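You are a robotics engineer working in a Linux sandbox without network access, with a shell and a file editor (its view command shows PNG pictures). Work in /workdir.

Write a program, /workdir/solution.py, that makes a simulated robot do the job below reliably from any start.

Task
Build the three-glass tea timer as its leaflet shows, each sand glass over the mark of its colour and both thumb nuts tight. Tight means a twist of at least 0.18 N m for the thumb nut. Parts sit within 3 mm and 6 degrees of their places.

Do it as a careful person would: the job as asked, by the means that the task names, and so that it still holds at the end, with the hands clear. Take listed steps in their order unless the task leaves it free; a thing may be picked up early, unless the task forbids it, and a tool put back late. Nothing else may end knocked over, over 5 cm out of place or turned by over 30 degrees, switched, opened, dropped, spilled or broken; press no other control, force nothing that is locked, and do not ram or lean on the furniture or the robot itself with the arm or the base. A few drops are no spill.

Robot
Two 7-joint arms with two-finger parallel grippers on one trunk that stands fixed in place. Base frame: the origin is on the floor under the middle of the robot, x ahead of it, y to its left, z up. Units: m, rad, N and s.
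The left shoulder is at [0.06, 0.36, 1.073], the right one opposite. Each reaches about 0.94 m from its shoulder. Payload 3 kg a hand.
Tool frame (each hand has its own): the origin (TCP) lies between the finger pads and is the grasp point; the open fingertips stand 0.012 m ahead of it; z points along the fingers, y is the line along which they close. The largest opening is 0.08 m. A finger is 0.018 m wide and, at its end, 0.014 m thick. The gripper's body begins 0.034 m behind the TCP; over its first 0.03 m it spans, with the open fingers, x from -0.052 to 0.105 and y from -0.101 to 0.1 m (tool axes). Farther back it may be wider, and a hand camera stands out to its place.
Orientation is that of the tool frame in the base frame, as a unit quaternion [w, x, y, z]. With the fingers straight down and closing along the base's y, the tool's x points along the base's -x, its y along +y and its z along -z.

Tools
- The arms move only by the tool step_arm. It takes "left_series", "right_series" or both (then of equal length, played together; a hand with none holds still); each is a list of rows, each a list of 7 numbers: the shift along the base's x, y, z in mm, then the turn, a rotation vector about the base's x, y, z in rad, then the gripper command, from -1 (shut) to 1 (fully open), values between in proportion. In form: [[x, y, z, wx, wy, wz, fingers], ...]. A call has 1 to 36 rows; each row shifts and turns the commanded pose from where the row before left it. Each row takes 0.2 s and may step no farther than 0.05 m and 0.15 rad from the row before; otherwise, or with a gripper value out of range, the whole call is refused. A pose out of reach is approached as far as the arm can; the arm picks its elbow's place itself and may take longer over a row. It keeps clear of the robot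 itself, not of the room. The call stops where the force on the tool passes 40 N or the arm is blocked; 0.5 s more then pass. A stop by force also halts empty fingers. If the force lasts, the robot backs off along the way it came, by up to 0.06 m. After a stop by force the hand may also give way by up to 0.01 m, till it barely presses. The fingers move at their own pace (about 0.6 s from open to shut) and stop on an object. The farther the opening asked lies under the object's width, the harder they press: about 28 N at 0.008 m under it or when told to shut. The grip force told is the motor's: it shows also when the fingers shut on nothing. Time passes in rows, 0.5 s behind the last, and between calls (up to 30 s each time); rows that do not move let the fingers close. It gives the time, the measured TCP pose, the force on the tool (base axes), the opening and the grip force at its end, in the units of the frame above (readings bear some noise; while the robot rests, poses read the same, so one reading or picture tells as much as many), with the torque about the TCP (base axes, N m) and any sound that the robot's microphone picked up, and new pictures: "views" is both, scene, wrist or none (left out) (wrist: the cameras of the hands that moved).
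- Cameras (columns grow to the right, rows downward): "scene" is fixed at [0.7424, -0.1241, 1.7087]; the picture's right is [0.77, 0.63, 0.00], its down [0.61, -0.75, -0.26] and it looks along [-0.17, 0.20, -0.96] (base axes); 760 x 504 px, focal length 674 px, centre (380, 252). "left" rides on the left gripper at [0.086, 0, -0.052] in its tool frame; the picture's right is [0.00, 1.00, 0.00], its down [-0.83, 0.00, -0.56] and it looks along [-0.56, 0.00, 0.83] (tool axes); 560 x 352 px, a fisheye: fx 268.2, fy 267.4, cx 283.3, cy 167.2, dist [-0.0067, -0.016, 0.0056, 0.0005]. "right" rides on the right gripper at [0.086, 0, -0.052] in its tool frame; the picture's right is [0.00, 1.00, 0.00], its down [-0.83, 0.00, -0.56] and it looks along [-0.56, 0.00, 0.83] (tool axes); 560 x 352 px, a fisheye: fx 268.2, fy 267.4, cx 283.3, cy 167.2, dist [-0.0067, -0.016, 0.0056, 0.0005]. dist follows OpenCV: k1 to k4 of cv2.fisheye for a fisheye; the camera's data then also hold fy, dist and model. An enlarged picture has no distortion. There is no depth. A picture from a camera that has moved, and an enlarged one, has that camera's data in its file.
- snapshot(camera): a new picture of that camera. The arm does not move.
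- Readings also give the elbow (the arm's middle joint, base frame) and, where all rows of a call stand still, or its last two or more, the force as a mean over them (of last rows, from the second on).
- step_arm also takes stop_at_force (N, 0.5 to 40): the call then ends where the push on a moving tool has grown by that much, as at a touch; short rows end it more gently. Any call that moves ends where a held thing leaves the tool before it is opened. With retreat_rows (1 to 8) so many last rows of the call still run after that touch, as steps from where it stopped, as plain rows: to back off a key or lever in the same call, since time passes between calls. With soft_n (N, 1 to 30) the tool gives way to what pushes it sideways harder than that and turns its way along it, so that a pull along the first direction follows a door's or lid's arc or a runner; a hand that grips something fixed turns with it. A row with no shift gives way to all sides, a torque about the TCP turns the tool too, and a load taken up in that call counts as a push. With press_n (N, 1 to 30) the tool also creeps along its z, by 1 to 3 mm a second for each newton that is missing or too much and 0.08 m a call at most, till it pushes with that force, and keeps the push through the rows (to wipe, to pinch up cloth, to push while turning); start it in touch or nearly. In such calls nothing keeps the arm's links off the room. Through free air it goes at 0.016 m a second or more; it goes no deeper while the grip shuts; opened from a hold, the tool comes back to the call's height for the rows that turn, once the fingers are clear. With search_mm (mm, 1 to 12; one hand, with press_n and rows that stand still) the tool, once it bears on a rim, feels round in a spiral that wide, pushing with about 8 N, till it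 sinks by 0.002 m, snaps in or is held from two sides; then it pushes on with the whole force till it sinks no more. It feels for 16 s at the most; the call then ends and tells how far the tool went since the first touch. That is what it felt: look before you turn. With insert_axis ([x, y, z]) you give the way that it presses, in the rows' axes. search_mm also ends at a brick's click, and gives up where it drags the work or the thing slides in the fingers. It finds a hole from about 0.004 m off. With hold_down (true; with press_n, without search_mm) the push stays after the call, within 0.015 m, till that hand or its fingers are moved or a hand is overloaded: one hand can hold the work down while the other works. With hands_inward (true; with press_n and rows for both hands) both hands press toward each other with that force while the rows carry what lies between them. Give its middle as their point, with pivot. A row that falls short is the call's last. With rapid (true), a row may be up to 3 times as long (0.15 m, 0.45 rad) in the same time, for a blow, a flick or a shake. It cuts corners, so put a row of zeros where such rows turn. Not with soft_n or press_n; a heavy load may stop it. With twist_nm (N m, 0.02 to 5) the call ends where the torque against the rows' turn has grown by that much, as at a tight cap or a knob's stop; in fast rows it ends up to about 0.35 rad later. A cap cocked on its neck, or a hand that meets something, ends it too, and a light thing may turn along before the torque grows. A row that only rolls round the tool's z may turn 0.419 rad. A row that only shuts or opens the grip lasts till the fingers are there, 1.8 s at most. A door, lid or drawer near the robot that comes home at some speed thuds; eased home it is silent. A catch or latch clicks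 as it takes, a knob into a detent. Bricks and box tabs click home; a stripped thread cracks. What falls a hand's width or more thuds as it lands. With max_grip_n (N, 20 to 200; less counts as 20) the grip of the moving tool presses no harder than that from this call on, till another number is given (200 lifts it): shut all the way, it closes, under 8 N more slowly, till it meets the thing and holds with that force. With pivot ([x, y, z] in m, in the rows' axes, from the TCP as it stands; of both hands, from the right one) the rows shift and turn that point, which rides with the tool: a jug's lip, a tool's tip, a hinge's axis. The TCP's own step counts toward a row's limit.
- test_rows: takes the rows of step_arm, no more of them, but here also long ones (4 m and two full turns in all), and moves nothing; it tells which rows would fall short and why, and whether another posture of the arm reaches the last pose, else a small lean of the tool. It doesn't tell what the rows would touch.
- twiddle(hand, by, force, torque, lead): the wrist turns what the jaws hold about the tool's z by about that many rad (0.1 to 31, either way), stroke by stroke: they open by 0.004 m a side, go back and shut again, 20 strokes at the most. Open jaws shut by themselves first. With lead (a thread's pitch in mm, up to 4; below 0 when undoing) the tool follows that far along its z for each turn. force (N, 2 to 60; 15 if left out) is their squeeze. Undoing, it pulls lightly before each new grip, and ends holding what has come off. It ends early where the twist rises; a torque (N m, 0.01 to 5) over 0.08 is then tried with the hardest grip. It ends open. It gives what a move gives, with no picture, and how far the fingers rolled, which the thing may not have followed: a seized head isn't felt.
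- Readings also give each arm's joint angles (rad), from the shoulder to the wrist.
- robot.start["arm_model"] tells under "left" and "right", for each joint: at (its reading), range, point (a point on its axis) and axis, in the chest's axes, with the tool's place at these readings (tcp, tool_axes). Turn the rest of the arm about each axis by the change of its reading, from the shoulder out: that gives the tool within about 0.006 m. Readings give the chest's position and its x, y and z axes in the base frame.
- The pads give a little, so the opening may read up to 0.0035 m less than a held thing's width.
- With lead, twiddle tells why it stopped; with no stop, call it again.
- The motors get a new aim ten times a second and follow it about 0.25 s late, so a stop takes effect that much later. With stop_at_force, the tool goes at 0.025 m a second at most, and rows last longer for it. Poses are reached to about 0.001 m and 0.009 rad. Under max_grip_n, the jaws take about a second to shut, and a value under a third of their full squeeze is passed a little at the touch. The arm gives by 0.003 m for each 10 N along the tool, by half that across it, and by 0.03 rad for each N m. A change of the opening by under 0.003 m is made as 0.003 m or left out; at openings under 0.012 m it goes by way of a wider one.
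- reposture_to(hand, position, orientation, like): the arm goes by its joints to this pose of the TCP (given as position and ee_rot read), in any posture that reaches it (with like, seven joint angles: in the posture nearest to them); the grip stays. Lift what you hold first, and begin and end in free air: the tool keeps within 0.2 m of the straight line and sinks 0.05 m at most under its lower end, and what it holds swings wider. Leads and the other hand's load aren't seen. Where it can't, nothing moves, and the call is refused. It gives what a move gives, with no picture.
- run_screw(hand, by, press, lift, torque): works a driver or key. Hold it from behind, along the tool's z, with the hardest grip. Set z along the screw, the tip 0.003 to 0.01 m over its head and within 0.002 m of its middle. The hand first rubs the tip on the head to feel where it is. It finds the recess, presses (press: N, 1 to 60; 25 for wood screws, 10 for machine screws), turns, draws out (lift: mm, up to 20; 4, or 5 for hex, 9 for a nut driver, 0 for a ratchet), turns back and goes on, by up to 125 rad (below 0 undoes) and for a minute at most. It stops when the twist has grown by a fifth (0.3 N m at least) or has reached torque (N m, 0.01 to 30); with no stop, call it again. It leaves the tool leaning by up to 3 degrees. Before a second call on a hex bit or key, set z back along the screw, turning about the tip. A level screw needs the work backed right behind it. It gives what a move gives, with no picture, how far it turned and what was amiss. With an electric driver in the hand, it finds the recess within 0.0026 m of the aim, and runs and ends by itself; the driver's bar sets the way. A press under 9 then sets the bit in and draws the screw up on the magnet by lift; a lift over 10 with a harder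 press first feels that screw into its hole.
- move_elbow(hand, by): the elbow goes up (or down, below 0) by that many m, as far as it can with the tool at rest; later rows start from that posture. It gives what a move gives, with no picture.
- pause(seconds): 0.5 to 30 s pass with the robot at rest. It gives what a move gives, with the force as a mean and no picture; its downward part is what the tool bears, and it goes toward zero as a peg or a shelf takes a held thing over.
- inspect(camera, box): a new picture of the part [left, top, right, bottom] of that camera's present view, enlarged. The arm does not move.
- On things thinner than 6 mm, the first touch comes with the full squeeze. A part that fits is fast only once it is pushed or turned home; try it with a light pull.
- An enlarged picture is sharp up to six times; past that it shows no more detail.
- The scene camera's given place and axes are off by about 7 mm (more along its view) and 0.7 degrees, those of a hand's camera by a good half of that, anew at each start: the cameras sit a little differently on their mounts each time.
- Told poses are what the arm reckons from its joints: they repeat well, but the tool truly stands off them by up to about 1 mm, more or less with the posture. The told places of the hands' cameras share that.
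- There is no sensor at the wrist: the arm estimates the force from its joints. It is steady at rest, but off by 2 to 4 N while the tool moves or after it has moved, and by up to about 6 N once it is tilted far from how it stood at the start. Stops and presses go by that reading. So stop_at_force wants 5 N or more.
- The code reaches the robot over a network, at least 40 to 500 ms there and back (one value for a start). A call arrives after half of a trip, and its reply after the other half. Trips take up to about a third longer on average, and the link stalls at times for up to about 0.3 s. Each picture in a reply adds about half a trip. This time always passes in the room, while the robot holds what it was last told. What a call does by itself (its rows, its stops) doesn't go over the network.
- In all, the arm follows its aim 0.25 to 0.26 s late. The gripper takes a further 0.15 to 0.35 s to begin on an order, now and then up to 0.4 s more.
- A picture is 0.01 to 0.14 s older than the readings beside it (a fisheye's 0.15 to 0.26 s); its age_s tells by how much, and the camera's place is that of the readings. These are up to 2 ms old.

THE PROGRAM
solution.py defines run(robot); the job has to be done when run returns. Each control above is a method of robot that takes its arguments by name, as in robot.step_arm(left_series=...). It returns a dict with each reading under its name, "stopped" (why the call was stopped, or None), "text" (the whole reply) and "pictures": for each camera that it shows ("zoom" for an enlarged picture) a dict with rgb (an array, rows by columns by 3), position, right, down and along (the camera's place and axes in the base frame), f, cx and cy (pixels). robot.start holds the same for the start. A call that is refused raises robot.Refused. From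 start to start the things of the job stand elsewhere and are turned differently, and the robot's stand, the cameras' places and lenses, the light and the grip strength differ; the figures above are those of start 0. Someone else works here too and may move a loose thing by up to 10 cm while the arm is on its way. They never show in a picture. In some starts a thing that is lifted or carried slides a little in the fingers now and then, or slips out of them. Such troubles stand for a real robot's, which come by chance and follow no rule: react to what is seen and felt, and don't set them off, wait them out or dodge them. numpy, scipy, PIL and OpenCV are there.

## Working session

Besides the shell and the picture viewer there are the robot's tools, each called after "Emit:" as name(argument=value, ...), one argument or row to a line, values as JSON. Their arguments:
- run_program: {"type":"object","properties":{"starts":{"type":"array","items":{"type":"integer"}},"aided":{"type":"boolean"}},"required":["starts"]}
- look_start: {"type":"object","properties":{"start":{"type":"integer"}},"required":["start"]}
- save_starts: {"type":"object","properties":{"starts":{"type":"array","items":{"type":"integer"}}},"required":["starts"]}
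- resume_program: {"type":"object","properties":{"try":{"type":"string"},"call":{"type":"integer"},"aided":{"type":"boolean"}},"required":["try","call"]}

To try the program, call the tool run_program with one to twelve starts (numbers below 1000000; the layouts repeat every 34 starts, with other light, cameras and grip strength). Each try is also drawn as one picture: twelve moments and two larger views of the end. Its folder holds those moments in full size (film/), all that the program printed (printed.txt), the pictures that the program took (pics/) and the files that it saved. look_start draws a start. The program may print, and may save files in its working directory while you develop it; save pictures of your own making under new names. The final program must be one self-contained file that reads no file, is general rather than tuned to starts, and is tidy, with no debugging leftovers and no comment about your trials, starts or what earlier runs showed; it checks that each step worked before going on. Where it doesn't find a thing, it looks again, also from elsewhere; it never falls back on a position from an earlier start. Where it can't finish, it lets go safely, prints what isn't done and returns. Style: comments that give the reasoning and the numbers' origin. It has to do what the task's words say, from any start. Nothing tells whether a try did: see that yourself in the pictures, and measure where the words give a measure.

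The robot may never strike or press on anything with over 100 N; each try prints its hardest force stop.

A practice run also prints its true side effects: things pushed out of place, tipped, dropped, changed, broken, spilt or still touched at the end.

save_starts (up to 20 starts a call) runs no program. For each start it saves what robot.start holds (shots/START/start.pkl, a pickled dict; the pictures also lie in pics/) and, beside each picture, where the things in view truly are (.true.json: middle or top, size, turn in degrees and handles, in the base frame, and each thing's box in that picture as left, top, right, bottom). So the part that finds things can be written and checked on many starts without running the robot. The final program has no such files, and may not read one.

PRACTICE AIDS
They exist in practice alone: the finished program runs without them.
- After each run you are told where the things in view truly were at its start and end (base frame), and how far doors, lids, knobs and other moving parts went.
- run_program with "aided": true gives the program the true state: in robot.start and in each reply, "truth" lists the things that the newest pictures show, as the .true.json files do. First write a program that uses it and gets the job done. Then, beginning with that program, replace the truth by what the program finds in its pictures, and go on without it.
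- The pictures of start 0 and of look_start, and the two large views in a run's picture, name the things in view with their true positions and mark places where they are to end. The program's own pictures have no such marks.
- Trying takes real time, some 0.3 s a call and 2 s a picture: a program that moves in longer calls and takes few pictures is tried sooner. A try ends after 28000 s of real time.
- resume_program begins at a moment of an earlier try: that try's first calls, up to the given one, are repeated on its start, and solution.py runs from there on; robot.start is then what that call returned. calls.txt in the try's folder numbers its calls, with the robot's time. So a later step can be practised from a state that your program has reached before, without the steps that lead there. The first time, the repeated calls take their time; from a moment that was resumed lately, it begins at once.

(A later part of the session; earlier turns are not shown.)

```bash
cd /workdir && for s in 4 70 15; do echo "== $s"; grep -v "settle\|find \|lower \|X turn\|X undo\|X held\|X snug\|regrip\|fit[0-9]* see_load" runs/018_start$s/log.txt | cut -c1-190 | head -60; done
```

```text
== 4
[3 #1]    elbow right [-0.144  -0.3779  1.3267] 0.33 [0.3297, -0.3799, 1.1993] 0 -0 [0.052, -0.932, -0.082, 2.51, -0.063, 1.557, 0.005]
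[6 #2]    elbow left [0.0089 0.3662 1.395 ] 0.14 [0.4194, 0.2801, 1.1006] -0 -0 [0.161, -0.414, 0.03, 2.382, 0.058, 1.426, 0.173]
[14 #8]    elbow left [0.229  0.3372 1.351 ] 0.07 [0.7001, 0.2605, 1.1007] 0 -10 [0.113, 0.295, 0.047, 1.599, -0.01, 1.253, 0.159]
[20 #11]    elbow left [-0.141   0.3701  1.33  ] 0.37 [0.3311, 0.38, 1.1999] 0 0 [0.023, -0.918, -0.061, 2.503, -0.049, 1.56, -0.014]
[23 #12]    elbow right [ 0.0742 -0.3281  1.3979] 0.23 [0.4199, -0.08, 1.1004] 0 0 [0.227, -0.178, 0.353, 2.149, 0.202, 1.388, 0.508]
[28 #15]    elbow right [ 0.1439 -0.342   1.3879] 0.06 [0.57, -0.2395, 1.1] 0 -15 [0.056, 0.01, 0.164, 1.95, 0.037, 1.353, 0.208]
[33 #18]    elbow right [ 0.2678 -0.2899  1.315 ] 0.15 [0.7, -0.0797, 1.1007] 0 -10 [0.241, 0.485, 0.229, 1.326, -0.106, 1.342, 0.469]
[40 #21]    elbow right [ 0.2842 -0.2431  1.2799] 0.05 [0.6673, 0.0451, 1.0863] 0 0 [0.372, 0.639, 0.335, 1.136, -0.202, 1.401, 0.091]
[58 #33]    elbow right [ 0.336  -0.2871  1.232 ] 0.10 [0.6672, 0.0451, 0.9354] 114 0 [0.058, 0.866, 0.768, 1.353, -0.613, 1.166, -2.496]
[60 #35] calibrate right 0.89 [-0.0024 -0.0017  0.0015  0.0013 -0.0021  0.0006] [0.6729 0.0469 0.7299] err [-0.1  0.9 -0.1] 0.2
[68 #36]    elbow right [-0.088  -0.174   1.2969] 0.37 [0.3292, -0.3814, 1.1997] 194 0 [-0.763, -1.045, 0.401, 2.491, 0.349, 1.651, -0.52]
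[78 #40]    elbow left [0.2552 0.2642 1.3168] 0.01 [0.6729, 0.0472, 1.0198] -27 0 [0.445, 0.473, 0.031, 1.541, -0.012, 1.126, 1.398]
[88 #46]    elbow left [0.301  0.3019 1.286 ] 0.06 [0.6726, 0.0472, 0.93] -27 0 [0.087, 0.627, 0.466, 1.613, -0.323, 0.983, -1.213]
[94 #51] calibrate left 0.90 [-0.0018  0.0036  0.0024  0.0017 -0.      0.0027] [0.6711 0.0455 0.7292] err [-1.9 -0.5 -0.8] -0.0
[94 #51] base_move none 
[94 #51] > pick right pillar [ 0.8137 -0.0457  0.7416] -> Seat(kind='pillar', x=0.064, colour='') tilt 20 yaw 0>29 off (0, 0) cost 1.0
[118 #52]    elbow left [-0.09    0.1779  1.2989] 0.37 [0.3299, 0.3795, 1.2] -187 0 [-0.744, -1.038, 0.398, 2.489, 0.34, 1.648, -0.501]
[124 #53]    elbow right [ 0.291  -0.1401  1.145 ] 0.51 [0.8128, -0.0478, 0.8753] 0 0 [-2.178, -1.182, 2.25, 1.187, 0.871, 0.813, 0.077]
[126 #55]    fit1 pick pillar 0.98 d [3.2 0.6 0.6] r [0. 0. 0.] err [0.9 0.9 0.1]
[127 #56]    elbow right [ 0.2939 -0.1432  1.1421] 0.11 [0.8159, -0.0475, 0.8758] 0 20 [-2.189, -1.19, 2.25, 1.164, 0.869, 0.822, 0.082]
[138 #63] pick (0.0149, 19.7) 
[138 #63] > fit_in 
[140 #64]    elbow right [ 0.2221 -0.1331  1.2429] 0.17 [0.7249, 0.0135, 0.955] 0 20 [-1.963, -0.841, 2.283, 1.534, 0.866, 0.766, -0.459]
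[142 #66]    fit2 <genexpr> pillar 0.96 d [ 0.2 -0.2  0.2] r [-0.2  0.   0. ] err [0.8 0.4 0.4]
[142 #66]    fit3 <genexpr> pillar 0.96 d [-0.  -0.3  0.2] r [-0.3  1.2  0.1] err [1.4 0.8 0.4]
[142 #66]    fit4 see_timer base 0.79 d [ 1.3 -0.2  0.7] r [0. 0. 0.] err [0.1 0.5 0.2] 0.2
[144 #67]    elbow right [ 0.2231 -0.133   1.242 ] 0.12 [0.7267, 0.0133, 0.9556] 29 20 [-1.969, -0.845, 2.283, 1.525, 0.866, 0.77, -0.457]
[161 #78]    fit5 see_timer base 0.87 d [-0.4  0.   0.2] r [ 0.   0.  -0.2] err [0.7 0.5 0.4] -0.0
[161 #78]    fit6 leave_seated pillar 0.95 d [ 0.6  0.1 -1.1] r [-0.2  0.4 -0.1] err [ 1.8  1.9 -0.6]
[161 #78] > pick right pillar [ 0.8786 -0.0714  0.7416] -> Seat(kind='pillar', x=-0.064, colour='') tilt -38 yaw 199>113 off (0, 0) cost 1.4
[170 #81]    fit7 pick pillar 0.76 d [ 3.4 -0.2  0.1] r [0. 0. 0.] err [-0.   0.4 -0.3]
[172 #82]    elbow right [ 0.3369 -0.1991  1.134 ] 0.06 [0.8816, -0.0709, 0.8769] 199 -38 [-2.503, -1.152, 2.691, 1.082, 0.787, 0.363, -3.562]
[182 #89] pick (0.0144, 20.0) 
[182 #89] > fit_in 
[187 #90]    elbow right [ 0.1611 -0.0579  1.1431] 0.28 [0.6176, 0.0804, 0.9565] 199 -38 [-1.644, -1.276, 1.85, 1.176, 0.517, 1.457, -1.501]
[188 #92]    fit8 <genexpr> pillar 0.91 d [-0.1  0.2  0.5] r [ 0.1  0.2 -0. ] err [ 0.1  1.8 -0.7]
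[188 #92]    fit9 <genexpr> pillar 0.91 d [-0.1  0.2  0.5] r [ 0.   0.2 -0. ] err [ 0.1  1.8 -0.6]
[188 #92]    fit10 see_timer base 0.87 d [-1.4  1.6 -0. ] r [ 0.   0.  -0.2] err [-0.7  2.1  0.4] -0.3
[190 #93]    elbow right [ 0.1609 -0.0571  1.1431] 0.15 [0.6165, 0.082, 0.9562] 113 -38 [-1.642, -1.278, 1.85, 1.175, 0.517, 1.459, -1.499]
[206 #104]    fit11 see_timer base 0.96 d [ 0.5 -0.4 -0.2] r [ 0.  0. -0.] err [-0.3  1.8  0.3] -0.3
[206 #104]    fit12 leave_seated pillar 0.94 d [-0.2 -0.3 -0.3] r [ 0.2  0.3 -0. ] err [-0.3  1.5 -0.1]
[206 #104] > pick right bar [0.4323 0.0786 0.7456] -> Seat(kind='bar', x=0.0, colour='') tilt 0 yaw -25>-32 off (0, 0) cost 0.1
[213 #105]    elbow right [-0.014 -0.052  1.154] 0.29 [0.4327, 0.079, 0.8436] 113 -38 [-1.077, -1.257, 1.78, 2.019, 1.365, 1.251, 0.548]
[215 #107]    fit13 pick bar 0.89 d [1.9 1.2 0.2] r [0.  0.  0.6] err [ 0.2  1.8 -0.2] 0.8
[230 #115] pick (0.0395, 20.5) 
[230 #115] > fit_in 
[234 #116]    elbow right [ 0.142  -0.0591  1.169 ] 0.22 [0.6181, -0.038, 0.909] -24 0 [-1.574, -1.223, 1.724, 1.751, 1.255, 1.365, 0.435]
[235 #118]    fit14 <genexpr> bar 0.64 d [ 0.2  0.2 -0.3] r [ 0.1  0.2 -0.1] err [0.5 1.3 0.1] 0.9
[235 #118]    fit15 <genexpr> bar 0.64 d [ 0.2  0.2 -0.3] r [ 0.2  0.2 -0.1] err [0.6 1.3 0.1] 0.9
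[235 #118]    fit16 see_timer base 0.81 d [0.2 0.  0.1] r [0.  0.  0.3] err [-0.1  1.8  0.4] -0.0
[238 #119]    elbow right [ 0.21   -0.0749  1.13  ] 0.26 [0.6719, 0.047, 0.8798] -32 0 [-1.805, -1.325, 1.833, 1.306, 1.26, 1.386, 0.644]
[239 #120]    elbow right [ 0.21   -0.075   1.1251] 0.19 [0.6718, 0.0474, 0.8685] -32 0 [-1.806, -1.337, 1.845, 1.304, 1.269, 1.372, 0.642]
[252 #130]    fit17 see_timer base 0.87 d [ 0.2  0.1 -0.3] r [ 0.   0.  -0.1] err [0.1 1.9 0.1] -0.1
[252 #130]    fit18 leave_seated bar 0.87 d [ 0.   0.  -0.3] r [-0.2 -0.2 -0. ] err [ 0.1  0.9 -0.1] 0.8
[252 #130] > pick right nut [ 0.6339 -0.095   0.7296] -> Seat(kind='nut', x=-0.064, colour='') tilt 0 yaw -50>218 off (0, 0) cost 1.8
[256 #131]    elbow right [ 0.173  -0.0571  1.1159] 0.23 [0.633, -0.0955, 0.7953] -32 0 [-1.681, -1.36, 1.871, 1.78, 1.414, 1.239, 0.621]
[258 #133]    fit19 pick nut 0.81 d [1.8 0.3 0.1] r [0. 0. 0.] err [ 0.7  0.3 -0.3]
[259 #134]    elbow right [ 0.175  -0.057   1.1151] 0.28 [0.6353, -0.0948, 0.7955] -50 0 [-1.688, -1.36, 1.871, 1.772, 1.412, 1.241, 0.623]
[269 #140] pick (0.0264, 19.9) 
[269 #140] > fit_in 
== 70
[3 #1]    elbow right [-0.1429 -0.3911  1.327 ] 0.24 [0.3303, -0.38, 1.1992] 0 -0 [0.106, -0.932, -0.115, 2.508, -0.091, 1.562, 0.04]
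[5 #2]    elbow left [0.01   0.374  1.3951] 0.08 [0.4189, 0.2797, 1.1005] -0 -0 [0.227, -0.415, -0.03, 2.382, 0.04, 1.426, 0.188]
[9 #5]    elbow left [0.167 0.319 1.379] 0.16 [0.5698, 0.1395, 1.0997] 0 -15 [0.305, 0.101, 0.084, 1.838, 0.059, 1.367, 0.374]
[13 #8]    elbow left [0.227  0.333  1.3519] 0.07 [0.6999, 0.2596, 1.1] 0 -10 [0.168, 0.29, -0.017, 1.607, 0.009, 1.243, 0.15]
[19 #11]    elbow left [-0.142   0.387   1.3279] 0.37 [0.3309, 0.3802, 1.2] 0 0 [0.089, -0.929, -0.105, 2.506, -0.08, 1.56, 0.03]
[28 #15]    elbow right [ 0.1431 -0.342   1.388 ] 0.06 [0.5696, -0.2398, 1.1006] 0 -15 [0.112, 0.009, 0.106, 1.951, 0.038, 1.353, 0.208]
[32 #18]    elbow right [ 0.2651 -0.286   1.317 ] 0.15 [0.7, -0.082, 1.1003] 0 -10 [0.279, 0.476, 0.175, 1.337, -0.084, 1.333, 0.457]
[39 #21]    elbow right [ 0.2102 -0.2991  1.3571] 0.07 [0.6209, -0.0622, 1.0777] 0 0 [0.251, 0.267, 0.264, 1.712, -0.077, 1.171, 0.052]
[43 #24]    elbow right [ 0.217  -0.2861  1.3488] 0.02 [0.6205, -0.0629, 1.017] 28 0 [0.387, 0.307, 0.11, 1.803, -0.038, 1.03, 1.426]
[53 #30]    elbow right [ 0.2681 -0.314   1.3201] 0.06 [0.621, -0.0622, 0.9264] 28 0 [0.031, 0.478, 0.501, 1.864, -0.297, 0.874, -1.206]
[59 #35] calibrate right 0.88 [ 0.0071  0.0002 -0.0007  0.0004  0.0018 -0.0024] [ 0.6201 -0.0541  0.7285] err [ 0.1 -0.1 -1.5] -0.0
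[68 #36]    elbow right [-0.0739 -0.1549  1.2889] 0.34 [0.3295, -0.3795, 1.1985] 188 0 [-0.845, -1.075, 0.447, 2.485, 0.394, 1.682, -0.572]
[77 #40]    elbow left [0.244 0.231 1.31 ] 0.01 [0.6196, -0.0535, 1.0176] -36 0 [0.592, 0.504, 0.054, 1.499, -0.024, 1.141, 1.41]
[87 #46]    elbow left [0.2951 0.2621 1.2771] 0.06 [0.6194, -0.0546, 0.927] -36 0 [0.239, 0.663, 0.496, 1.571, -0.358, 1.0, -1.192]
[93 #51] calibrate left 0.85 [-0.0001 -0.0017 -0.0046 -0.0002 -0.0074 -0.0034] [ 0.6203 -0.0526  0.7281] err [ 0.3  1.4 -1.9] -0.3
[93 #51] base_move none cpu 6
[93 #51] > pick left pillar [0.7181 0.0786 0.7403] -> Seat(kind='pillar', x=-0.064, colour='') tilt 0 yaw -23>-36 off (0, 0) cost 0.2
[120 #54]    fit1 pick pillar 0.94 d [1.3 1.  0.2] r [0. 0. 0.] err [ 0.4  0.6 -1.4]
[122 #55]    elbow left [0.32   0.269  1.2491] 0.02 [0.7193, 0.079, 0.8727] -23 0 [0.298, 0.749, 0.131, 1.485, -0.11, 0.915, 0.059]
[133 #62] pick (0.0147, 24.0) 
[133 #62] > fit_in 
[136 #63]    elbow left [0.2332 0.265  1.3332] 0.12 [0.5738, -0.01, 0.9503] -23 0 [0.405, 0.398, 0.241, 1.861, -0.12, 0.902, 0.075]
[137 #65]    fit2 <genexpr> pillar 0.95 d [-1.2 -0.3  0.2] r [-0.2  0.6  0. ] err [ 0.3  0.4 -1.3]
[137 #65]    fit3 <genexpr> pillar 0.95 d [-1.2 -0.3  0.1] r [-0.3  0.8  0. ] err [ 0.5  0.3 -1.4]
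[137 #65]    fit4 see_timer base 0.83 d [ 0.3  1.5 -0.3] r [ 0.   0.  -0.3] err [-0.3  1.4 -2. ] -0.5
[139 #66]    elbow left [0.231  0.2659 1.335 ] 0.02 [0.5743, -0.0073, 0.9499] -36 0 [0.4, 0.387, 0.239, 1.88, -0.122, 0.878, 0.073]
[151 #73]    stop left [0.5763, -0.0073, 0.8281] [1.0, -1.4, 2.2] stopped in row 21 (left hand): the force on the tool changed by as muc
[151 #73]    elbow left [0.2771 0.2429 1.2871] 0.07 [0.5763, -0.0073, 0.8281] -36 1 [0.429, 0.602, 0.195, 1.894, -0.187, 0.653, 0.113]
[154 #75]    stop left [0.5762, -0.0074, 0.8284] [1.0, -0.5, 1.3] stopped in row 2 (left hand): the force on the tool changed by as much
[158 #79]    fit5 see_timer base 0.88 d [-0.4  0.1 -0.3] r [ 0.   0.  -1.1] err [ 0.3  0.5 -2.3] -0.5
[158 #79]    fit6 leave_seated pillar 0.94 d [-0.2  0.3  1.7] r [ 0.2  0.1 -0. ] err [-0.7  0.3 -0.6]
[158 #79] > pick left pillar [0.7882 0.0801 0.7403] -> Seat(kind='pillar', x=0.064, colour='') tilt 0 yaw -21>-37 off (0, 0) cost 0.4
[162 #80]    elbow left [0.354 0.259 1.172] 0.18 [0.7891, 0.0801, 0.872] -36 1 [0.302, 1.011, 0.112, 1.014, -0.103, 1.119, 0.038]
[163 #82]    fit7 pick pillar 0.95 d [1.  1.2 0.3] r [0. 0. 0.] err [ 0.2  0.3 -1.4]
[165 #83]    elbow left [0.355  0.2591 1.1709] 0.01 [0.79, 0.0816, 0.872] -21 0 [0.3, 1.011, 0.112, 1.014, -0.105, 1.119, 0.037]
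[175 #90] pick (0.0147, 23.7) 
[175 #90] > fit_in 
[179 #91]    elbow left [0.2999 0.2032 1.229 ] 0.09 [0.6655, -0.0984, 0.9507] -21 0 [0.522, 0.822, 0.195, 1.154, -0.152, 1.183, 0.073]
[180 #93]    fit8 <genexpr> pillar 0.96 d [-0.8  0.1 -0. ] r [-0.   0.3  0. ] err [ 0.3  0.1 -1.2] tilt 1
[180 #93]    fit9 <genexpr> pillar 0.95 d [-0.9  0.   0.1] r [-0.   0.2  0. ] err [ 0.2  0.2 -1.1] tilt 1
[180 #93]    fit10 see_timer base 0.81 d [0.3 1.6 0.1] r [ 0.   0.  -0.1] err [ 0.6  2.1 -2.2] -0.7
[182 #94]    elbow left [0.3    0.205  1.2311] 0.02 [0.6657, -0.0969, 0.9506] -37 0 [0.517, 0.813, 0.197, 1.171, -0.148, 1.166, 0.072]
[194 #101]    stop left [0.6646, -0.0973, 0.8287] [0.7, 1.1, 1.7] stopped in row 21 (left hand): the force on the tool changed by as muc
[197 #103]    stop left [0.665, -0.0972, 0.8287] [0.6, 0.5, 2.5] stopped in row 2 (left hand): the force on the tool changed by as much
[201 #107]    fit11 see_timer base 0.89 d [-0.7 -0.3  0.6] r [0.  0.  0.1] err [-0.1  0.8 -1.6] -0.5
[201 #107]    fit12 leave_seated pillar 0.93 d [ 0.3 -0.2 -0.3] r [ 0.2  0.  -0.1] err [ 0.  -0.2 -1.8]
[201 #107] > pick left bar [0.4391 0.0545 0.7443] -> Seat(kind='bar', x=0.0, colour='') tilt 0 yaw -22>-46 off (0, 0) cost 0.2
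[205 #108]    elbow left [0.194  0.2731 1.3579] 0.20 [0.4388, 0.0547, 0.841] -37 0 [0.478, 0.257, 0.185, 2.442, -0.12, 0.45, 0.382]
[206 #110]    fit13 pick bar 0.89 d [1.7 0.3 0.1] r [ 0.   0.  -0.3] err [ 0.8 -0.1 -1.6] -0.0
[208 #111]    elbow left [0.1949 0.273  1.3581] 0.02 [0.4415, 0.0547, 0.8409] -22 0 [0.476, 0.26, 0.185, 2.435, -0.12, 0.452, 0.379]
[212 #112]    elbow left [0.2501 0.2362 1.3081] 0.09 [0.4412, 0.0544, 0.7507] -22 0 [0.541, 0.511, 0.101, 2.381, -0.215, 0.258, 0.452]
[213 #113]    elbow left [0.2508 0.239  1.308 ] 0.03 [0.4421, 0.0551, 0.7507] -22 0 [0.524, 0.513, 0.115, 2.377, -0.204, 0.264, 0.436]
[221 #118]    elbow left [0.1961 0.275  1.3581] 0.08 [0.441, 0.0555, 0.8406] -22 0 [0.457, 0.26, 0.201, 2.438, -0.112, 0.454, 0.368]
[221 #118] pick (0.0394, 23.7) 
[221 #118] > fit_in 
[226 #121]    fit14 <genexpr> bar 0.76 d [0.4 0.1 0.9] r [0.1 0.4 0.1] err [ 0.5  0.2 -1.1] -0.6
[226 #121]    fit15 <genexpr> bar 0.74 d [0.4 0.1 1. ] r [0.1 0.5 0.1] err [ 0.4  0.1 -1.1] -0.5
[226 #121]    fit16 see_timer base 0.73 d [ 1.1 -0.6 -0.2] r [ 0.   0.  -0.1] err [ 1.   0.2 -1.7] -0.6
[230 #123]    elbow left [0.292  0.2313 1.2629] 0.03 [0.6196, -0.0507, 0.8637] -46 0 [0.435, 0.702, 0.236, 1.614, -0.197, 0.84, -0.051]
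[238 #129]    stop left [0.6206, -0.0524, 0.8425] [-0.3, 0.0, 2.6] stopped in row 4 (left hand): the force on the tool changed by as much
== 15
[4 #1]    elbow right [-0.1411 -0.4158  1.325 ] 0.31 [0.3305, -0.3797, 1.1992] -0 -0 [0.202, -0.942, -0.175, 2.506, -0.136, 1.571, 0.099]
[6 #2]    elbow left [0.009 0.362 1.396] 0.09 [0.4205, 0.2802, 1.1002] 0 -0 [0.131, -0.41, 0.056, 2.379, 0.066, 1.428, 0.161]
[11 #5]    elbow left [0.1691 0.322  1.379 ] 0.17 [0.5699, 0.1397, 1.0998] 0 -15 [0.213, 0.106, 0.18, 1.833, 0.054, 1.37, 0.38]
[16 #8]    elbow left [0.228 0.339 1.353] 0.07 [0.6994, 0.2601, 1.1008] 0 -10 [0.089, 0.288, 0.075, 1.609, -0.021, 1.244, 0.171]
[23 #11]    elbow left [-0.1421  0.364   1.33  ] 0.37 [0.3305, 0.3801, 1.1999] 0 0 [0.002, -0.922, -0.049, 2.505, -0.037, 1.557, -0.023]
[26 #12]    elbow right [ 0.0791 -0.3349  1.3979] 0.23 [0.4194, -0.0796, 1.1001] 0 0 [0.394, -0.168, 0.197, 2.147, 0.176, 1.386, 0.531]
[31 #15]    elbow right [ 0.1449 -0.3409  1.3881] 0.06 [0.5705, -0.2406, 1.1001] 0 -15 [0.209, 0.016, 0.005, 1.943, 0.04, 1.361, 0.202]
[36 #18]    elbow right [ 0.2629 -0.2791  1.3151] 0.15 [0.7003, -0.0801, 1.1001] 0 -10 [0.349, 0.48, 0.082, 1.325, -0.038, 1.34, 0.431]
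[43 #21]    elbow right [ 0.2719 -0.229   1.284 ] 0.06 [0.651, 0.0679, 1.081] 0 0 [0.482, 0.618, 0.218, 1.166, -0.127, 1.37, 0.058]
[49 #24]    elbow right [ 0.265  -0.212   1.2798] 0.01 [0.6511, 0.0677, 1.0204] 36 0 [0.623, 0.63, 0.005, 1.285, -0.002, 1.229, 1.395]
[60 #30]    elbow right [ 0.3101 -0.2448  1.249 ] 0.05 [0.6514, 0.0687, 0.9297] 36 0 [0.298, 0.768, 0.452, 1.372, -0.354, 1.086, -1.22]
[67 #35] calibrate right 0.84 [-0.0032 -0.0021 -0.0002  0.0046 -0.0065  0.0117] [0.7806 0.1588 0.7279] err [ 1.6 -3.2 -2.1] -0.7
[76 #36]    elbow right [-0.1079 -0.2118  1.3109] 0.39 [0.3302, -0.38, 1.1989] 196 0 [-0.604, -0.993, 0.323, 2.498, 0.269, 1.611, -0.408]
[81 #37]    elbow left [0.3019 0.304  1.2849] 0.45 [0.763, 0.165, 1.0786] 0 0 [0.188, 0.613, 0.122, 1.171, -0.07, 1.361, 0.035]
[87 #40]    elbow left [0.301  0.2841 1.2801] 0.01 [0.7628, 0.1643, 1.0177] -16 0 [0.335, 0.63, -0.089, 1.295, 0.059, 1.218, 1.367]
[104 #49]    elbow left [0.3389 0.357  1.2429] 0.07 [0.7632, 0.1651, 0.9273] -96 0 [-0.155, 0.803, 0.59, 1.381, -0.469, 1.093, -2.559]
[106 #51] calibrate left 0.80 [ 0.0023 -0.0004 -0.0066  0.0045  0.0008  0.0042] [0.7782 0.1619 0.7296] err [-0.8 -0.1 -0.4] -0.2
[106 #51] base_move left base [0.7813 0.1596 0.7288] -> [0.572  0.12   0.7288] tilt 0 yaw -89>0 off (0, -0.064) cost 0.1 cpu 4
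[106 #51] > pick left base [0.7813 0.1596 0.7288] -> [0.572  0.12   0.7288] tilt 0 yaw -89>0 off (0, -0.064) cost 0.1
[132 #54]    fit1 pick base 0.60 d [-3.2  1.8  0.6] r [0.  0.  0.7] err [-0.9 -0.5 -0.6] -0.2
[147 #62] pick (0.0056, 20.7) 
[147 #62] > put_down 
[153 #64]    stop left [0.5733, 0.0547, 0.8509] [-0.7, -0.5, 0.3] stopped in row 5 (left hand): the force on the tool changed by as much
[153 #64]    elbow left [0.254  0.265  1.3181] 0.02 [0.5733, 0.0547, 0.8509] -0 0 [0.407, 0.469, 0.131, 2.04, -0.096, 0.641, 0.6]
[156 #66]    stop left [0.5735, 0.0545, 0.8509] [0.1, -0.9, 1.7] stopped in row 2 (left hand): the force on the tool changed by as much
[159 #68] > pick left pillar [0.7039 0.0324 0.7408] -> Seat(kind='pillar', x=-0.064, colour='') tilt 0 yaw -12>-31 off (0, 0) cost 0.2
[162 #69]    elbow left [0.3181 0.2498 1.2408] 0.14 [0.7053, 0.0322, 0.8722] -0 0 [0.361, 0.777, 0.141, 1.438, -0.122, 0.941, 0.326]
[164 #71]    fit2 pick pillar 0.97 d [-0.7  6.1  0.4] r [0. 0. 0.] err [ 0.2  0.5 -0.8]
[166 #72]    elbow left [0.3159 0.253  1.2439] 0.02 [0.7045, 0.0376, 0.8725] -12 0 [0.354, 0.764, 0.14, 1.457, -0.12, 0.932, 0.328]
[178 #79] pick (0.0144, 20.9) 
[178 #79] > fit_in 
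[181 #80]    elbow left [0.2138 0.2909 1.353 ] 0.15 [0.5725, 0.056, 0.9514] -12 0 [0.307, 0.291, 0.239, 2.018, -0.091, 0.845, 0.061]
[183 #82]    fit3 <genexpr> pillar 0.97 d [-0.9 -0.1 -0.3] r [-0.1  0.5 -0. ] err [ 0.5 -0.3 -0.5]
[183 #82]    fit4 <genexpr> pillar 0.80 d [ 3.8 -0.3 -8.4] r [-0.3 -4.3 -0. ] err [ 1.2 -0.9 -8.7]
[183 #82]    fit5 see_timer base 0.82 d [1.1 0.3 0.4] r [ 0.   0.  -1.5] err [-0.9  0.3 -0.8] -0.4
[185 #83]    elbow left [0.2129 0.291  1.353 ] 0.02 [0.5725, 0.056, 0.9516] -31 0 [0.307, 0.286, 0.237, 2.025, -0.093, 0.834, 0.063]
[199 #90]    stop left [0.5725, 0.0562, 0.8292] [-1.3, -0.4, 1.8] stopped in row 21 (left hand): the force on the tool changed by as muc
[199 #90]    elbow left [0.2678 0.2701 1.3091] 0.07 [0.5725, 0.0562, 0.8292] -31 1 [0.337, 0.513, 0.194, 2.054, -0.162, 0.572, 0.106]
[200 #91]    elbow left [0.2661 0.271  1.3101] 0.03 [0.5715, 0.057, 0.8317] -31 1 [0.335, 0.504, 0.195, 2.059, -0.161, 0.576, 0.105]
[202 #92]    stop left [0.5719, 0.0564, 0.8288] [-0.2, -1.1, 0.9] stopped in row 2 (left hand): the force on the tool changed by as much
[207 #96]    fit6 see_timer base 0.75 d [-1.   1.4  0.6] r [ 0.   0.  -0.8] err [-0.9  0.7 -0.2] -0.2
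[207 #96]    fit7 leave_seated pillar 0.79 d [ 0.4 -0.4 -0.5] r [ 0.2  0.5 -0. ] err [-0.6  0.2 -0.7]
[207 #96] > pick left pillar [0.7695 0.0584 0.7408] -> Seat(kind='pillar', x=0.064, colour='') tilt 0 yaw -23>-19 off (0, 0) cost 0.2
[211 #97]    elbow left [0.347 0.254 1.187] 0.19 [0.7697, 0.0577, 0.8726] -31 1 [0.316, 0.962, 0.138, 1.105, -0.124, 1.082, 0.045]
[213 #99]    fit8 pick pillar 0.96 d [-0.6  3.3  0.4] r [0. 0. 0.] err [-0.1  0.7 -0.9]
[215 #100]    elbow left [0.347  0.2561 1.1899] 0.02 [0.7691, 0.062, 0.872] -23 0 [0.311, 0.949, 0.138, 1.127, -0.122, 1.07, 0.051]
[227 #107] pick (0.0145, 20.8) 
[227 #107] > fit_in 
[230 #108]    elbow left [0.1819 0.3248 1.3741] 0.26 [0.5752, 0.1857, 0.9518] -23 0 [0.187, 0.143, 0.141, 2.222, -0.033, 0.771, 0.023]
[232 #110]    fit9 <genexpr> pillar 0.97 d [-0.5  0.  -0.4] r [0.  0.4 0. ] err [-0.7  0.  -0.5]
[232 #110]    fit10 <genexpr> pillar 0.84 d [ 3.2 -0.  -6.5] r [-0.  -3.8 -0. ] err [-0.4 -0.1 -6.7]
[232 #110]    fit11 see_timer base 0.80 d [-0.9  1.   0.2] r [0.  0.  0.1] err [-1.8  1.7  0. ] -0.1
[234 #111]    elbow left [0.1801 0.3261 1.375 ] 0.01 [0.5738, 0.1865, 0.9525] -19 0 [0.187, 0.138, 0.141, 2.227, -0.033, 0.771, 0.021]
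[248 #118]    elbow left [0.2521 0.3109 1.333 ] 0.07 [0.5748, 0.1859, 0.8295] -19 0 [0.206, 0.396, 0.113, 2.246, -0.096, 0.497, 0.066]
[250 #119]    elbow left [0.2521 0.3101 1.332 ] 0.01 [0.5742, 0.1864, 0.8279] -19 0 [0.206, 0.398, 0.112, 2.248, -0.098, 0.492, 0.068]
[254 #122]    fit12 see_timer base 0.89 d [0.1 0.6 0.2] r [0.  0.  0.3] err [-1.7  1.3  0.2] 0.2
[254 #122]    fit13 leave_seated pillar 0.97 d [ 0.3 -0.1 -0.3] r [0.  0.1 0. ] err [-0.4  0.2 -0.1]
[254 #122] > pick left bar [0.4029 0.1683 0.7448] -> Seat(kind='bar', x=0.0, colour='') tilt 0 yaw -2>-92 off (0, 0) cost 0.1
[258 #123]    elbow left [0.1491 0.3141 1.3841] 0.08 [0.4035, 0.1675, 0.8422] -19 0 [0.325, 0.058, 0.18, 2.749, -0.033, 0.333, 0.494]
[259 #125]    fit14 pick bar 0.86 d [-3.   1.3  0.8] r [ 0.   0.  -0.7] err [-1.1  0.6 -0.5] -0.1
```

```bash
cd /workdir && for s in 4 70; do echo "== $s"; grep -v "settle\|find \|lower \|elbow\|regrip\|genexpr" runs/018_start$s/log.txt | sed -n '/> pick .* nut/,$p' | cut -c1-170 | head -70; done; ls runs/018_start4 | head -5
```

```text
== 4
[252 #130] > pick right nut [ 0.6339 -0.095   0.7296] -> Seat(kind='nut', x=-0.064, colour='') tilt 0 yaw -50>218 off (0, 0) cost 1.8
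[258 #133]    fit19 pick nut 0.81 d [1.8 0.3 0.1] r [0. 0. 0.] err [ 0.7  0.3 -0.3]
[269 #140] pick (0.0264, 19.9) 
[269 #140] > fit_in 
[280 #144]    fit22 see_timer base 0.86 d [ 0.5 -0.  -0.1] r [0.  0.  0.1] err [0.6 1.9 0. ] -0.1
[290 #151]    stop right [0.6181, 0.0822, 0.8711] [2.1, -0.8, -1.0] stopped in row 6 (right hand): the force on the tool changed by as muc
[292 #153]    stop right [0.6181, 0.0824, 0.871] [1.6, -0.7, -1.0] stopped in row 5 (right hand): the force on the tool changed by as muc
[304 #158]    fit23 start_nut base 0.87 d [-6.1  1.   3.7] r [ 0.6  2.4 -0.6] err [-0.1  1.9  0.6] 0.4 tilt 2
[307 #159] start_nut (np.True_, [0.6181, 0.0819, 0.8712]) 
[345 #182]    fit24 turned_along base 0.80 d [-4.5 -4.7  0.1] r [ 0.   0.  -5.3] err [0.1 2.2 0.1] 0.6
[345 #182] turned_along 5.3 of 10 z 0.867 turned 810 
[395 #214]    fit25 turned_along base 0.81 d [ 0.8 -0.7  0.4] r [ 0.   0.  -0.7] err [-0.1  1.5  0.5] 1.0
[395 #214] turned_along 0.7 of 10 z 0.8666 turned 1620 
[426 #234]    fit26 turned_along base 0.61 d [-0.5 -2.2 -0.2] r [ 0.   0.  -0.9] err [0.4 1.3 0.3] 0.1
[426 #234]    fit27 turned_along base 0.61 d [ 7.1  5.9 -0.2] r [0.  0.  9.1] err [0.4 1.3 0.3] 0.1
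[426 #234] turned_along 0.9 of 10 z 0.8647 turned 2110 
[436 #241] X grip 0.8635 z 0.8638 yaw 118 Fz -0.1 M 0.1 0.0262 19.6 nut 0.856 base 141.0 rel 90.0
[439 #244] X snug z 0.8636 yaw 108 Fz 3.9 M -0.11 0.0262 19.6 nut 0.856 base 141.0 rel 80.0
[440 #246] X snug z 0.8636 yaw 98 Fz 3.3 M -0.04 0.0262 20.5 nut 0.856 base 141.0 rel 70.0
[442 #248] X snug z 0.8635 yaw 88 Fz 4.4 M 0.1 0.0262 19.6 nut 0.856 base 141.0 rel 60.0
[444 #250] X snug z 0.8634 yaw 78 Fz 4.4 M 0.05 0.0262 19.6 nut 0.856 base 141.0 rel 50.0
[445 #252] X snug z 0.8634 yaw 68 Fz 4.2 M 0.15 0.0262 19.9 nut 0.856 base 141.0 rel 40.0
[447 #254] X snug z 0.8633 yaw 58 Fz 4.3 M 0.14 0.0262 20.2 nut 0.856 base 141.0 rel 30.0
[449 #256] X snug z 0.8633 yaw 48 Fz 3.1 M 0.21 0.0262 19.9 nut 0.856 base 141.0 rel 20.0
[450 #258] X snug z 0.8633 yaw 38 Fz 2.9 M 0.13 0.0262 20.0 nut 0.856 base 141.0 rel 11.0
[452 #260] X snug z 0.8631 yaw 28 Fz 3.6 M 0.1 0.0262 20.4 nut 0.856 base 141.0 rel 2.0
[453 #262] X snug z 0.8629 yaw 18 Fz 5.2 M 0.27 0.0263 20.1 nut 0.856 base 138.0 rel -4.0
[455 #264] X snug z 0.8628 yaw 8 Fz 2.9 M 0.18 0.0264 19.9 nut 0.856 base 134.0 rel -7.0
[470 #275] X grip 0.8635 z 0.8634 yaw 118 Fz -2.2 M 0.06 0.0265 20.1 nut 0.856 base 140.0 rel -7.0
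[472 #277] X pressed z 0.8605 yaw 118 Fz 14.0 M 0.21 0.0264 20.0 nut 0.856 base 140.0 rel -7.0
[474 #279] X turn z 0.8604 yaw 111 Fz 10.9 M 0.34 0.0264 20.3 nut 0.856 base 133.0 rel -7.0
[476 #281] X turn z 0.8604 yaw 104 Fz 14.9 M 0.38 0.0264 19.6 nut 0.856 base 126.0 rel -7.0
[477 #283] X turn z 0.8604 yaw 97 Fz 15.7 M 0.34 0.0264 19.9 nut 0.856 base 120.0 rel -8.0
[479 #285] X turn z 0.8603 yaw 90 Fz 15.2 M 0.32 0.0264 19.3 nut 0.856 base 113.0 rel -8.0
[480 #287] X undo z 0.8604 yaw 97 Fz 13.9 M 0.02 0.0264 20.0 nut 0.856 base 119.0 rel -7.0
[491 #297] X grip 0.865 z 0.8645 yaw 118 Fz -2.1 M 0.07 0.026 20.4 nut 0.856 base 119.0 rel -7.0
[493 #299] X pressed z 0.8642 yaw 118 Fz 18.4 M 0.08 0.026 20.0 nut 0.856 base 119.0 rel -7.0
[495 #301] X turn z 0.8641 yaw 111 Fz 18.0 M 0.29 0.0259 19.5 nut 0.856 base 119.0 rel -13.0
[496 #303] X turn z 0.8641 yaw 104 Fz 19.0 M 0.29 0.0259 20.2 nut 0.856 base 119.0 rel -18.0
[498 #305] X turn z 0.864 yaw 97 Fz 19.1 M 0.35 0.0257 19.9 nut 0.856 base 119.0 rel -22.0
[500 #307] X turn z 0.8639 yaw 90 Fz 20.5 M 0.36 0.0259 20.1 nut 0.856 base 118.0 rel -24.0
[501 #309] X undo z 0.864 yaw 97 Fz 20.2 M -0.16 0.0259 20.3 nut 0.856 base 118.0 rel -23.0
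[503 #311] X undo z 0.8642 yaw 104 Fz 18.2 M -0.07 0.0259 20.2 nut 0.856 base 124.0 rel -22.0
[504 #313] X undo z 0.8642 yaw 111 Fz 17.9 M -0.07 0.0259 20.2 nut 0.856 base 126.0 rel -17.0
[506 #315] X undo z 0.864 yaw 118 Fz 18.3 M -0.09 0.0259 20.4 nut 0.856 base 126.0 rel -11.0
[508 #317] X undo z 0.864 yaw 125 Fz 18.9 M -0.08 0.0259 20.0 nut 0.856 base 126.0 rel -3.0
[520 #327] X grip 0.867 z 0.867 yaw 118 Fz -2.0 M -0.02 0.0261 19.3 nut 0.856 base 128.0 rel -3.0
[522 #329] X pressed z 0.8644 yaw 118 Fz 15.7 M 0.02 0.0261 19.8 nut 0.856 base 128.0 rel -3.0
[523 #331] X turn z 0.8642 yaw 111 Fz 15.1 M 0.24 0.026 19.5 nut 0.856 base 128.0 rel -9.0
[525 #333] X turn z 0.8642 yaw 104 Fz 15.8 M 0.27 0.0261 20.4 nut 0.856 base 128.0 rel -16.0
[527 #335] X turn z 0.8642 yaw 97 Fz 15.9 M 0.4 0.0261 19.3 nut 0.856 base 126.0 rel -19.0
[528 #337] X turn z 0.8642 yaw 90 Fz 15.7 M 0.37 0.0262 20.2 nut 0.856 base 124.0 rel -21.0
[530 #339] X undo z 0.8643 yaw 97 Fz 15.8 M -0.18 0.026 20.2 nut 0.856 base 124.0 rel -21.0
[532 #341] X undo z 0.8643 yaw 104 Fz 17.5 M -0.13 0.0259 20.0 nut 0.856 base 124.0 rel -15.0
[533 #343] X undo z 0.8643 yaw 111 Fz 15.8 M -0.12 0.0259 20.1 nut 0.856 base 124.0 rel -8.0
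[535 #345] X undo z 0.8643 yaw 118 Fz 16.0 M 0.02 0.0259 20.0 nut 0.856 base 124.0 rel -1.0
[539 #348]    fit28 turned_along base 0.05 d [ 0.5 -0.3 -0. ] r [0.  0.  0.3] err [23.9 17.  -0.7] 17.4 tilt 1
[539 #348]    fit29 turned_along base 0.05 d [-2.1 -2.1 -0. ] r [ 0.   0.  -2.6] err [13.6  7.1 -0.7] 4.5 tilt 1
[539 #348]    fit30 turned_along base 0.80 d [-5.5 -2.1  0.6] r [0.  0.  3.6] err [ 1.2  0.6 -0.2] 0.7 tilt 1
[539 #348] turned_along 16.4 of 20 z 0.8663 turned 2110 
[539 #348] X helper (np.float64(-0.07790937451373668), Pose(p=array([ 0.6827, -0.029 ,  0.8715]), yaw=np.float64(-120.0), tilt=50), np.float64(93.43078541955524))
[551 #357] X grip 0.8635 z 0.8639 yaw 93 Fz -0.2 M 0.04 0.0262 19.8 nut 0.856 base 124.0 rel -1.0
[556 #358]    text left hand out of reach, approached as far as the arm can: row 21 (row 21: the arm would meet the other arm; short by 0.009 m and 0.07 rad)
[556 #358] X fly None [0.5    0.1759 1.1359] [ 0.6827 -0.029   0.8715]
[561 #360] X B [0.4999 0.1761 1.1361] [-0.1, 0.2, -1.2]
[562 #362] X held z 0.8639 yaw 88 Fz -2.0 M 0.15 0.0262 20.1 nut 0.856 base 121.0 rel -2.0
[564 #364] X held z 0.8639 yaw 83 Fz -1.1 M 0.23 0.0262 19.7 nut 0.856 base 116.0 rel -2.0
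[566 #366] X held z 0.8638 yaw 78 Fz -1.0 M 0.32 0.0262 19.9 nut 0.856 base 112.0 rel -3.0
[567 #368] X held z 0.8638 yaw 73 Fz -1.3 M 0.31 0.0262 20.3 nut 0.856 base 108.0 rel -3.0
[569 #370] X held z 0.8638 yaw 68 Fz -1.3 M 0.18 0.0261 20.1 nut 0.856 base 104.0 rel -4.0
== 70
[246 #135] > pick left nut [0.4953 0.137  0.7283] -> Seat(kind='nut', x=-0.064, colour='') tilt 0 yaw -72>55 off (0, 0) cost 0.2
[257 #138]    fit19 pick nut 0.90 d [ 1.4 -1.2  0.1] r [0. 0. 0.] err [-0.3 -1.1 -1.6]
[270 #146] pick (0.0262, 24.0) 
[270 #146] > fit_in 
[276 #149]    fit22 see_timer base 0.75 d [-0.7  1.2  1.1] r [ 0.  0. -0.] err [ 0.3  1.  -1. ] -0.8
[283 #153]    stop left [0.5752, -0.0054, 0.8678] [2.0, -0.4, 1.4] stopped in row 6 (left hand): the force on the tool changed by as much
[285 #155]    stop left [0.5753, -0.0051, 0.8676] [1.2, 1.3, 3.1] stopped in row 4 (left hand): the force on the tool changed by as much
[297 #160]    fit23 start_nut base 0.84 d [-4.7 -5.6  2.9] r [-0.3  1.8 -4.6] err [-1.5  1.1 -1.1] -0.4 tilt 2
[299 #161] start_nut (np.True_, [0.575, -0.0046, 0.8676]) 
[338 #184]    fit24 turned_along base 0.71 d [-4.6 -1.5 -0.3] r [ 0.   0.  -4.7] err [-1.3  1.5 -1.2] -0.5
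[338 #184] turned_along 4.7 of 10 z 0.8649 turned 810 
[386 #214]    fit25 turned_along base 0.74 d [-1.4  1.5 -0.3] r [ 0.   0.  -0.6] err [-1.7  2.  -1.5] -0.1
[386 #214] turned_along 0.6 of 10 z 0.8638 turned 1620 
[419 #236]    fit26 turned_along base 0.78 d [-0.7  1.1  0.4] r [ 0.   0.  -0.1] err [-1.4  1.1 -1.1] -0.2
[419 #236] turned_along 0.1 of 10 z 0.8615 turned 2110 
[431 #245] X grip 0.8635 z 0.8643 yaw -45 Fz 2.6 M 0.08 0.0258 23.8 nut 0.856 base -51.0 rel -32.0
[434 #248] X snug z 0.8643 yaw -55 Fz 6.8 M -0.02 0.0258 24.4 nut 0.856 base -51.0 rel -42.0
[435 #250] X snug z 0.8642 yaw -65 Fz 7.7 M -0.02 0.0258 24.2 nut 0.856 base -51.0 rel -52.0
[437 #252] X snug z 0.8642 yaw -75 Fz 7.9 M -0.06 0.0258 24.1 nut 0.856 base -51.0 rel -62.0
[438 #254] X snug z 0.8642 yaw -85 Fz 7.7 M 0.13 0.0258 24.1 nut 0.856 base -51.0 rel -72.0
[440 #256] X snug z 0.8641 yaw -95 Fz 8.1 M 0.08 0.0258 24.1 nut 0.856 base -51.0 rel -82.0
[442 #258] X snug z 0.8641 yaw -105 Fz 8.2 M 0.18 0.0258 24.1 nut 0.856 base -51.0 rel -92.0
[443 #260] X snug z 0.8641 yaw -115 Fz 8.4 M -0.02 0.0258 24.0 nut 0.856 base -51.0 rel -102.0
[445 #262] X snug z 0.8641 yaw -125 Fz 7.6 M 0.11 0.0258 23.9 nut 0.856 base -52.0 rel -110.0
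[446 #264] X snug z 0.864 yaw -135 Fz 7.4 M 0.12 0.0258 23.3 nut 0.856 base -52.0 rel -120.0
[448 #266] X snug z 0.8641 yaw -145 Fz 8.4 M 0.26 0.0258 23.6 nut 0.856 base -55.0 rel -127.0
[450 #268] X snug z 0.8641 yaw -155 Fz 6.1 M 0.11 0.0256 24.3 nut 0.856 base -63.0 rel -129.0
[463 #279] X grip 0.8635 z 0.8632 yaw -45 Fz 0.6 M 0.01 0.0262 24.0 nut 0.856 base -52.0 rel -128.0
[465 #281] X pressed z 0.8602 yaw -45 Fz 17.4 M 0.02 0.0264 24.0 nut 0.856 base -52.0 rel -128.0
[467 #283] X turn z 0.86 yaw -52 Fz 14.5 M 0.16 0.0262 23.4 nut 0.856 base -58.0 rel -129.0
[469 #285] X turn z 0.86 yaw -59 Fz 16.9 M 0.21 0.0262 24.3 nut 0.856 base -65.0 rel -129.0
[470 #287] X turn z 0.86 yaw -66 Fz 15.5 M 0.18 0.0262 24.1 nut 0.856 base -72.0 rel -129.0
[472 #289] X turn z 0.8601 yaw -73 Fz 14.4 M 0.07 0.0262 24.0 nut 0.856 base -79.0 rel -129.0
[474 #291] X undo z 0.8601 yaw -66 Fz 17.7 M -0.17 0.0262 24.4 nut 0.856 base -73.0 rel -129.0
[484 #301] X grip 0.865 z 0.8651 yaw -45 Fz 0.3 M -0.03 0.0262 23.7 nut 0.856 base -73.0 rel -129.0
[486 #303] X pressed z 0.8639 yaw -45 Fz 23.9 M 0.06 0.0261 23.9 nut 0.856 base -73.0 rel -129.0
[488 #305] X turn z 0.8638 yaw -52 Fz 22.1 M 0.2 0.0259 23.8 nut 0.856 base -73.0 rel -130.0
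[489 #307] X turn z 0.8639 yaw -59 Fz 22.5 M 0.46 0.0259 24.1 nut 0.856 base -73.0 rel -135.0
[491 #309] X turn z 0.8638 yaw -66 Fz 21.7 M 0.21 0.0258 23.9 nut 0.856 base -73.0 rel -139.0
[492 #311] X turn z 0.8637 yaw -73 Fz 21.7 M 0.3 0.0258 23.8 nut 0.856 base -76.0 rel -141.0
[494 #313] X undo z 0.8637 yaw -66 Fz 21.4 M -0.05 0.0256 23.9 nut 0.856 base -76.0 rel -135.0
[496 #315] X undo z 0.8637 yaw -59 Fz 21.7 M -0.19 0.0256 23.7 nut 0.856 base -76.0 rel -128.0
[507 #325] X grip 0.867 z 0.8669 yaw -45 Fz 1.0 M -0.07 0.0261 24.0 nut 0.856 base -76.0 rel -128.0
[509 #327] X pressed z 0.8642 yaw -45 Fz 19.1 M 0.1 0.0262 24.0 nut 0.856 base -77.0 rel -127.0
[511 #329] X turn z 0.8642 yaw -52 Fz 19.7 M 0.17 0.0261 23.8 nut 0.856 base -77.0 rel -129.0
[513 #331] X turn z 0.8641 yaw -59 Fz 17.7 M 0.27 0.0259 23.9 nut 0.856 base -78.0 rel -132.0
[514 #333] X turn z 0.8638 yaw -66 Fz 20.4 M 0.35 0.0259 24.2 nut 0.856 base -79.0 rel -136.0
[516 #335] X turn z 0.8638 yaw -73 Fz 18.1 M 0.2 0.0258 24.3 nut 0.856 base -80.0 rel -139.0
[518 #337] X undo z 0.8638 yaw -66 Fz 16.7 M -0.13 0.0258 23.9 nut 0.856 base -80.0 rel -133.0
[520 #339] X undo z 0.8638 yaw -59 Fz 16.3 M -0.04 0.0258 23.7 nut 0.856 base -80.0 rel -126.0
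[523 #342]    fit27 turned_along base 0.10 d [-1.8  1.2 -0.1] r [ 0.   0.  -0.7] err [26.8  4.3 -1.2] 28.2
[523 #342]    fit28 turned_along base 0.10 d [ 3.1  4.6 -0.1] r [0.  0.  4.5] err [22.5  1.4 -1.2] 23.3
[523 #342]    fit29 turned_along base 0.14 d [ 0.1 -0.3  0. ] r [ 0.   0.  -0.6] err [ 9.3 -7.9 -1.1] 8.2
[527 #344] PRINT Looking again: the timer is not where it was.
[590 #372] X grip 0.8635 z 0.864 yaw 116 Fz 0.5 M 0.12 0.0258 24.1 nut 0.856 base -80.0 rel -126.0
[593 #375] X snug z 0.864 yaw 106 Fz 6.6 M 0.19 0.0258 23.3 nut 0.856 base -89.0 rel -127.0
[604 #386] X grip 0.8635 z 0.8628 yaw 116 Fz -0.4 M 0.02 0.0259 23.6 nut 0.856 base -81.0 rel -126.0
[606 #388] X pressed z 0.8611 yaw 116 Fz 17.8 M 0.08 0.0259 24.3 nut 0.856 base -81.0 rel -126.0
[608 #390] X turn z 0.8599 yaw 109 Fz 16.7 M 0.24 0.0259 23.6 nut 0.856 base -85.0 rel -127.0
[609 #392] X turn z 0.8599 yaw 102 Fz 16.9 M 0.28 0.0259 24.2 nut 0.856 base -92.0 rel -128.0
[611 #394] X turn z 0.8599 yaw 95 Fz 19.9 M 0.15 0.0259 24.0 nut 0.856 base -98.0 rel -128.0
[613 #396] X turn z 0.8599 yaw 88 Fz 18.1 M 0.3 0.0259 24.0 nut 0.856 base -106.0 rel -127.0
[614 #398] X undo z 0.8602 yaw 95 Fz 18.1 M -0.29 0.0259 24.0 nut 0.856 base -100.0 rel -127.0
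[627 #408] X grip 0.865 z 0.8639 yaw 116 Fz 0.4 M 0.1 0.0262 23.9 nut 0.856 base -99.0 rel -128.0
[629 #410] X pressed z 0.864 yaw 116 Fz 26.0 M 0.09 0.0262 23.9 nut 0.856 base -99.0 rel -128.0
[631 #412] X turn z 0.864 yaw 109 Fz 23.7 M 0.31 0.0262 23.4 nut 0.856 base -102.0 rel -129.0
[633 #414] X turn z 0.864 yaw 102 Fz 24.1 M 0.29 0.0262 24.2 nut 0.856 base -102.0 rel -132.0
[634 #416] X turn z 0.864 yaw 95 Fz 24.6 M 0.4 0.0261 24.0 nut 0.856 base -104.0 rel -134.0
[636 #418] X turn z 0.864 yaw 88 Fz 24.2 M 0.37 0.0259 24.0 nut 0.856 base -106.0 rel -136.0
[638 #420] X undo z 0.864 yaw 95 Fz 20.6 M -0.18 0.0259 23.1 nut 0.856 base -106.0 rel -130.0
calls.txt
film
film.png
fit001.jpg
fit001.pkl
```

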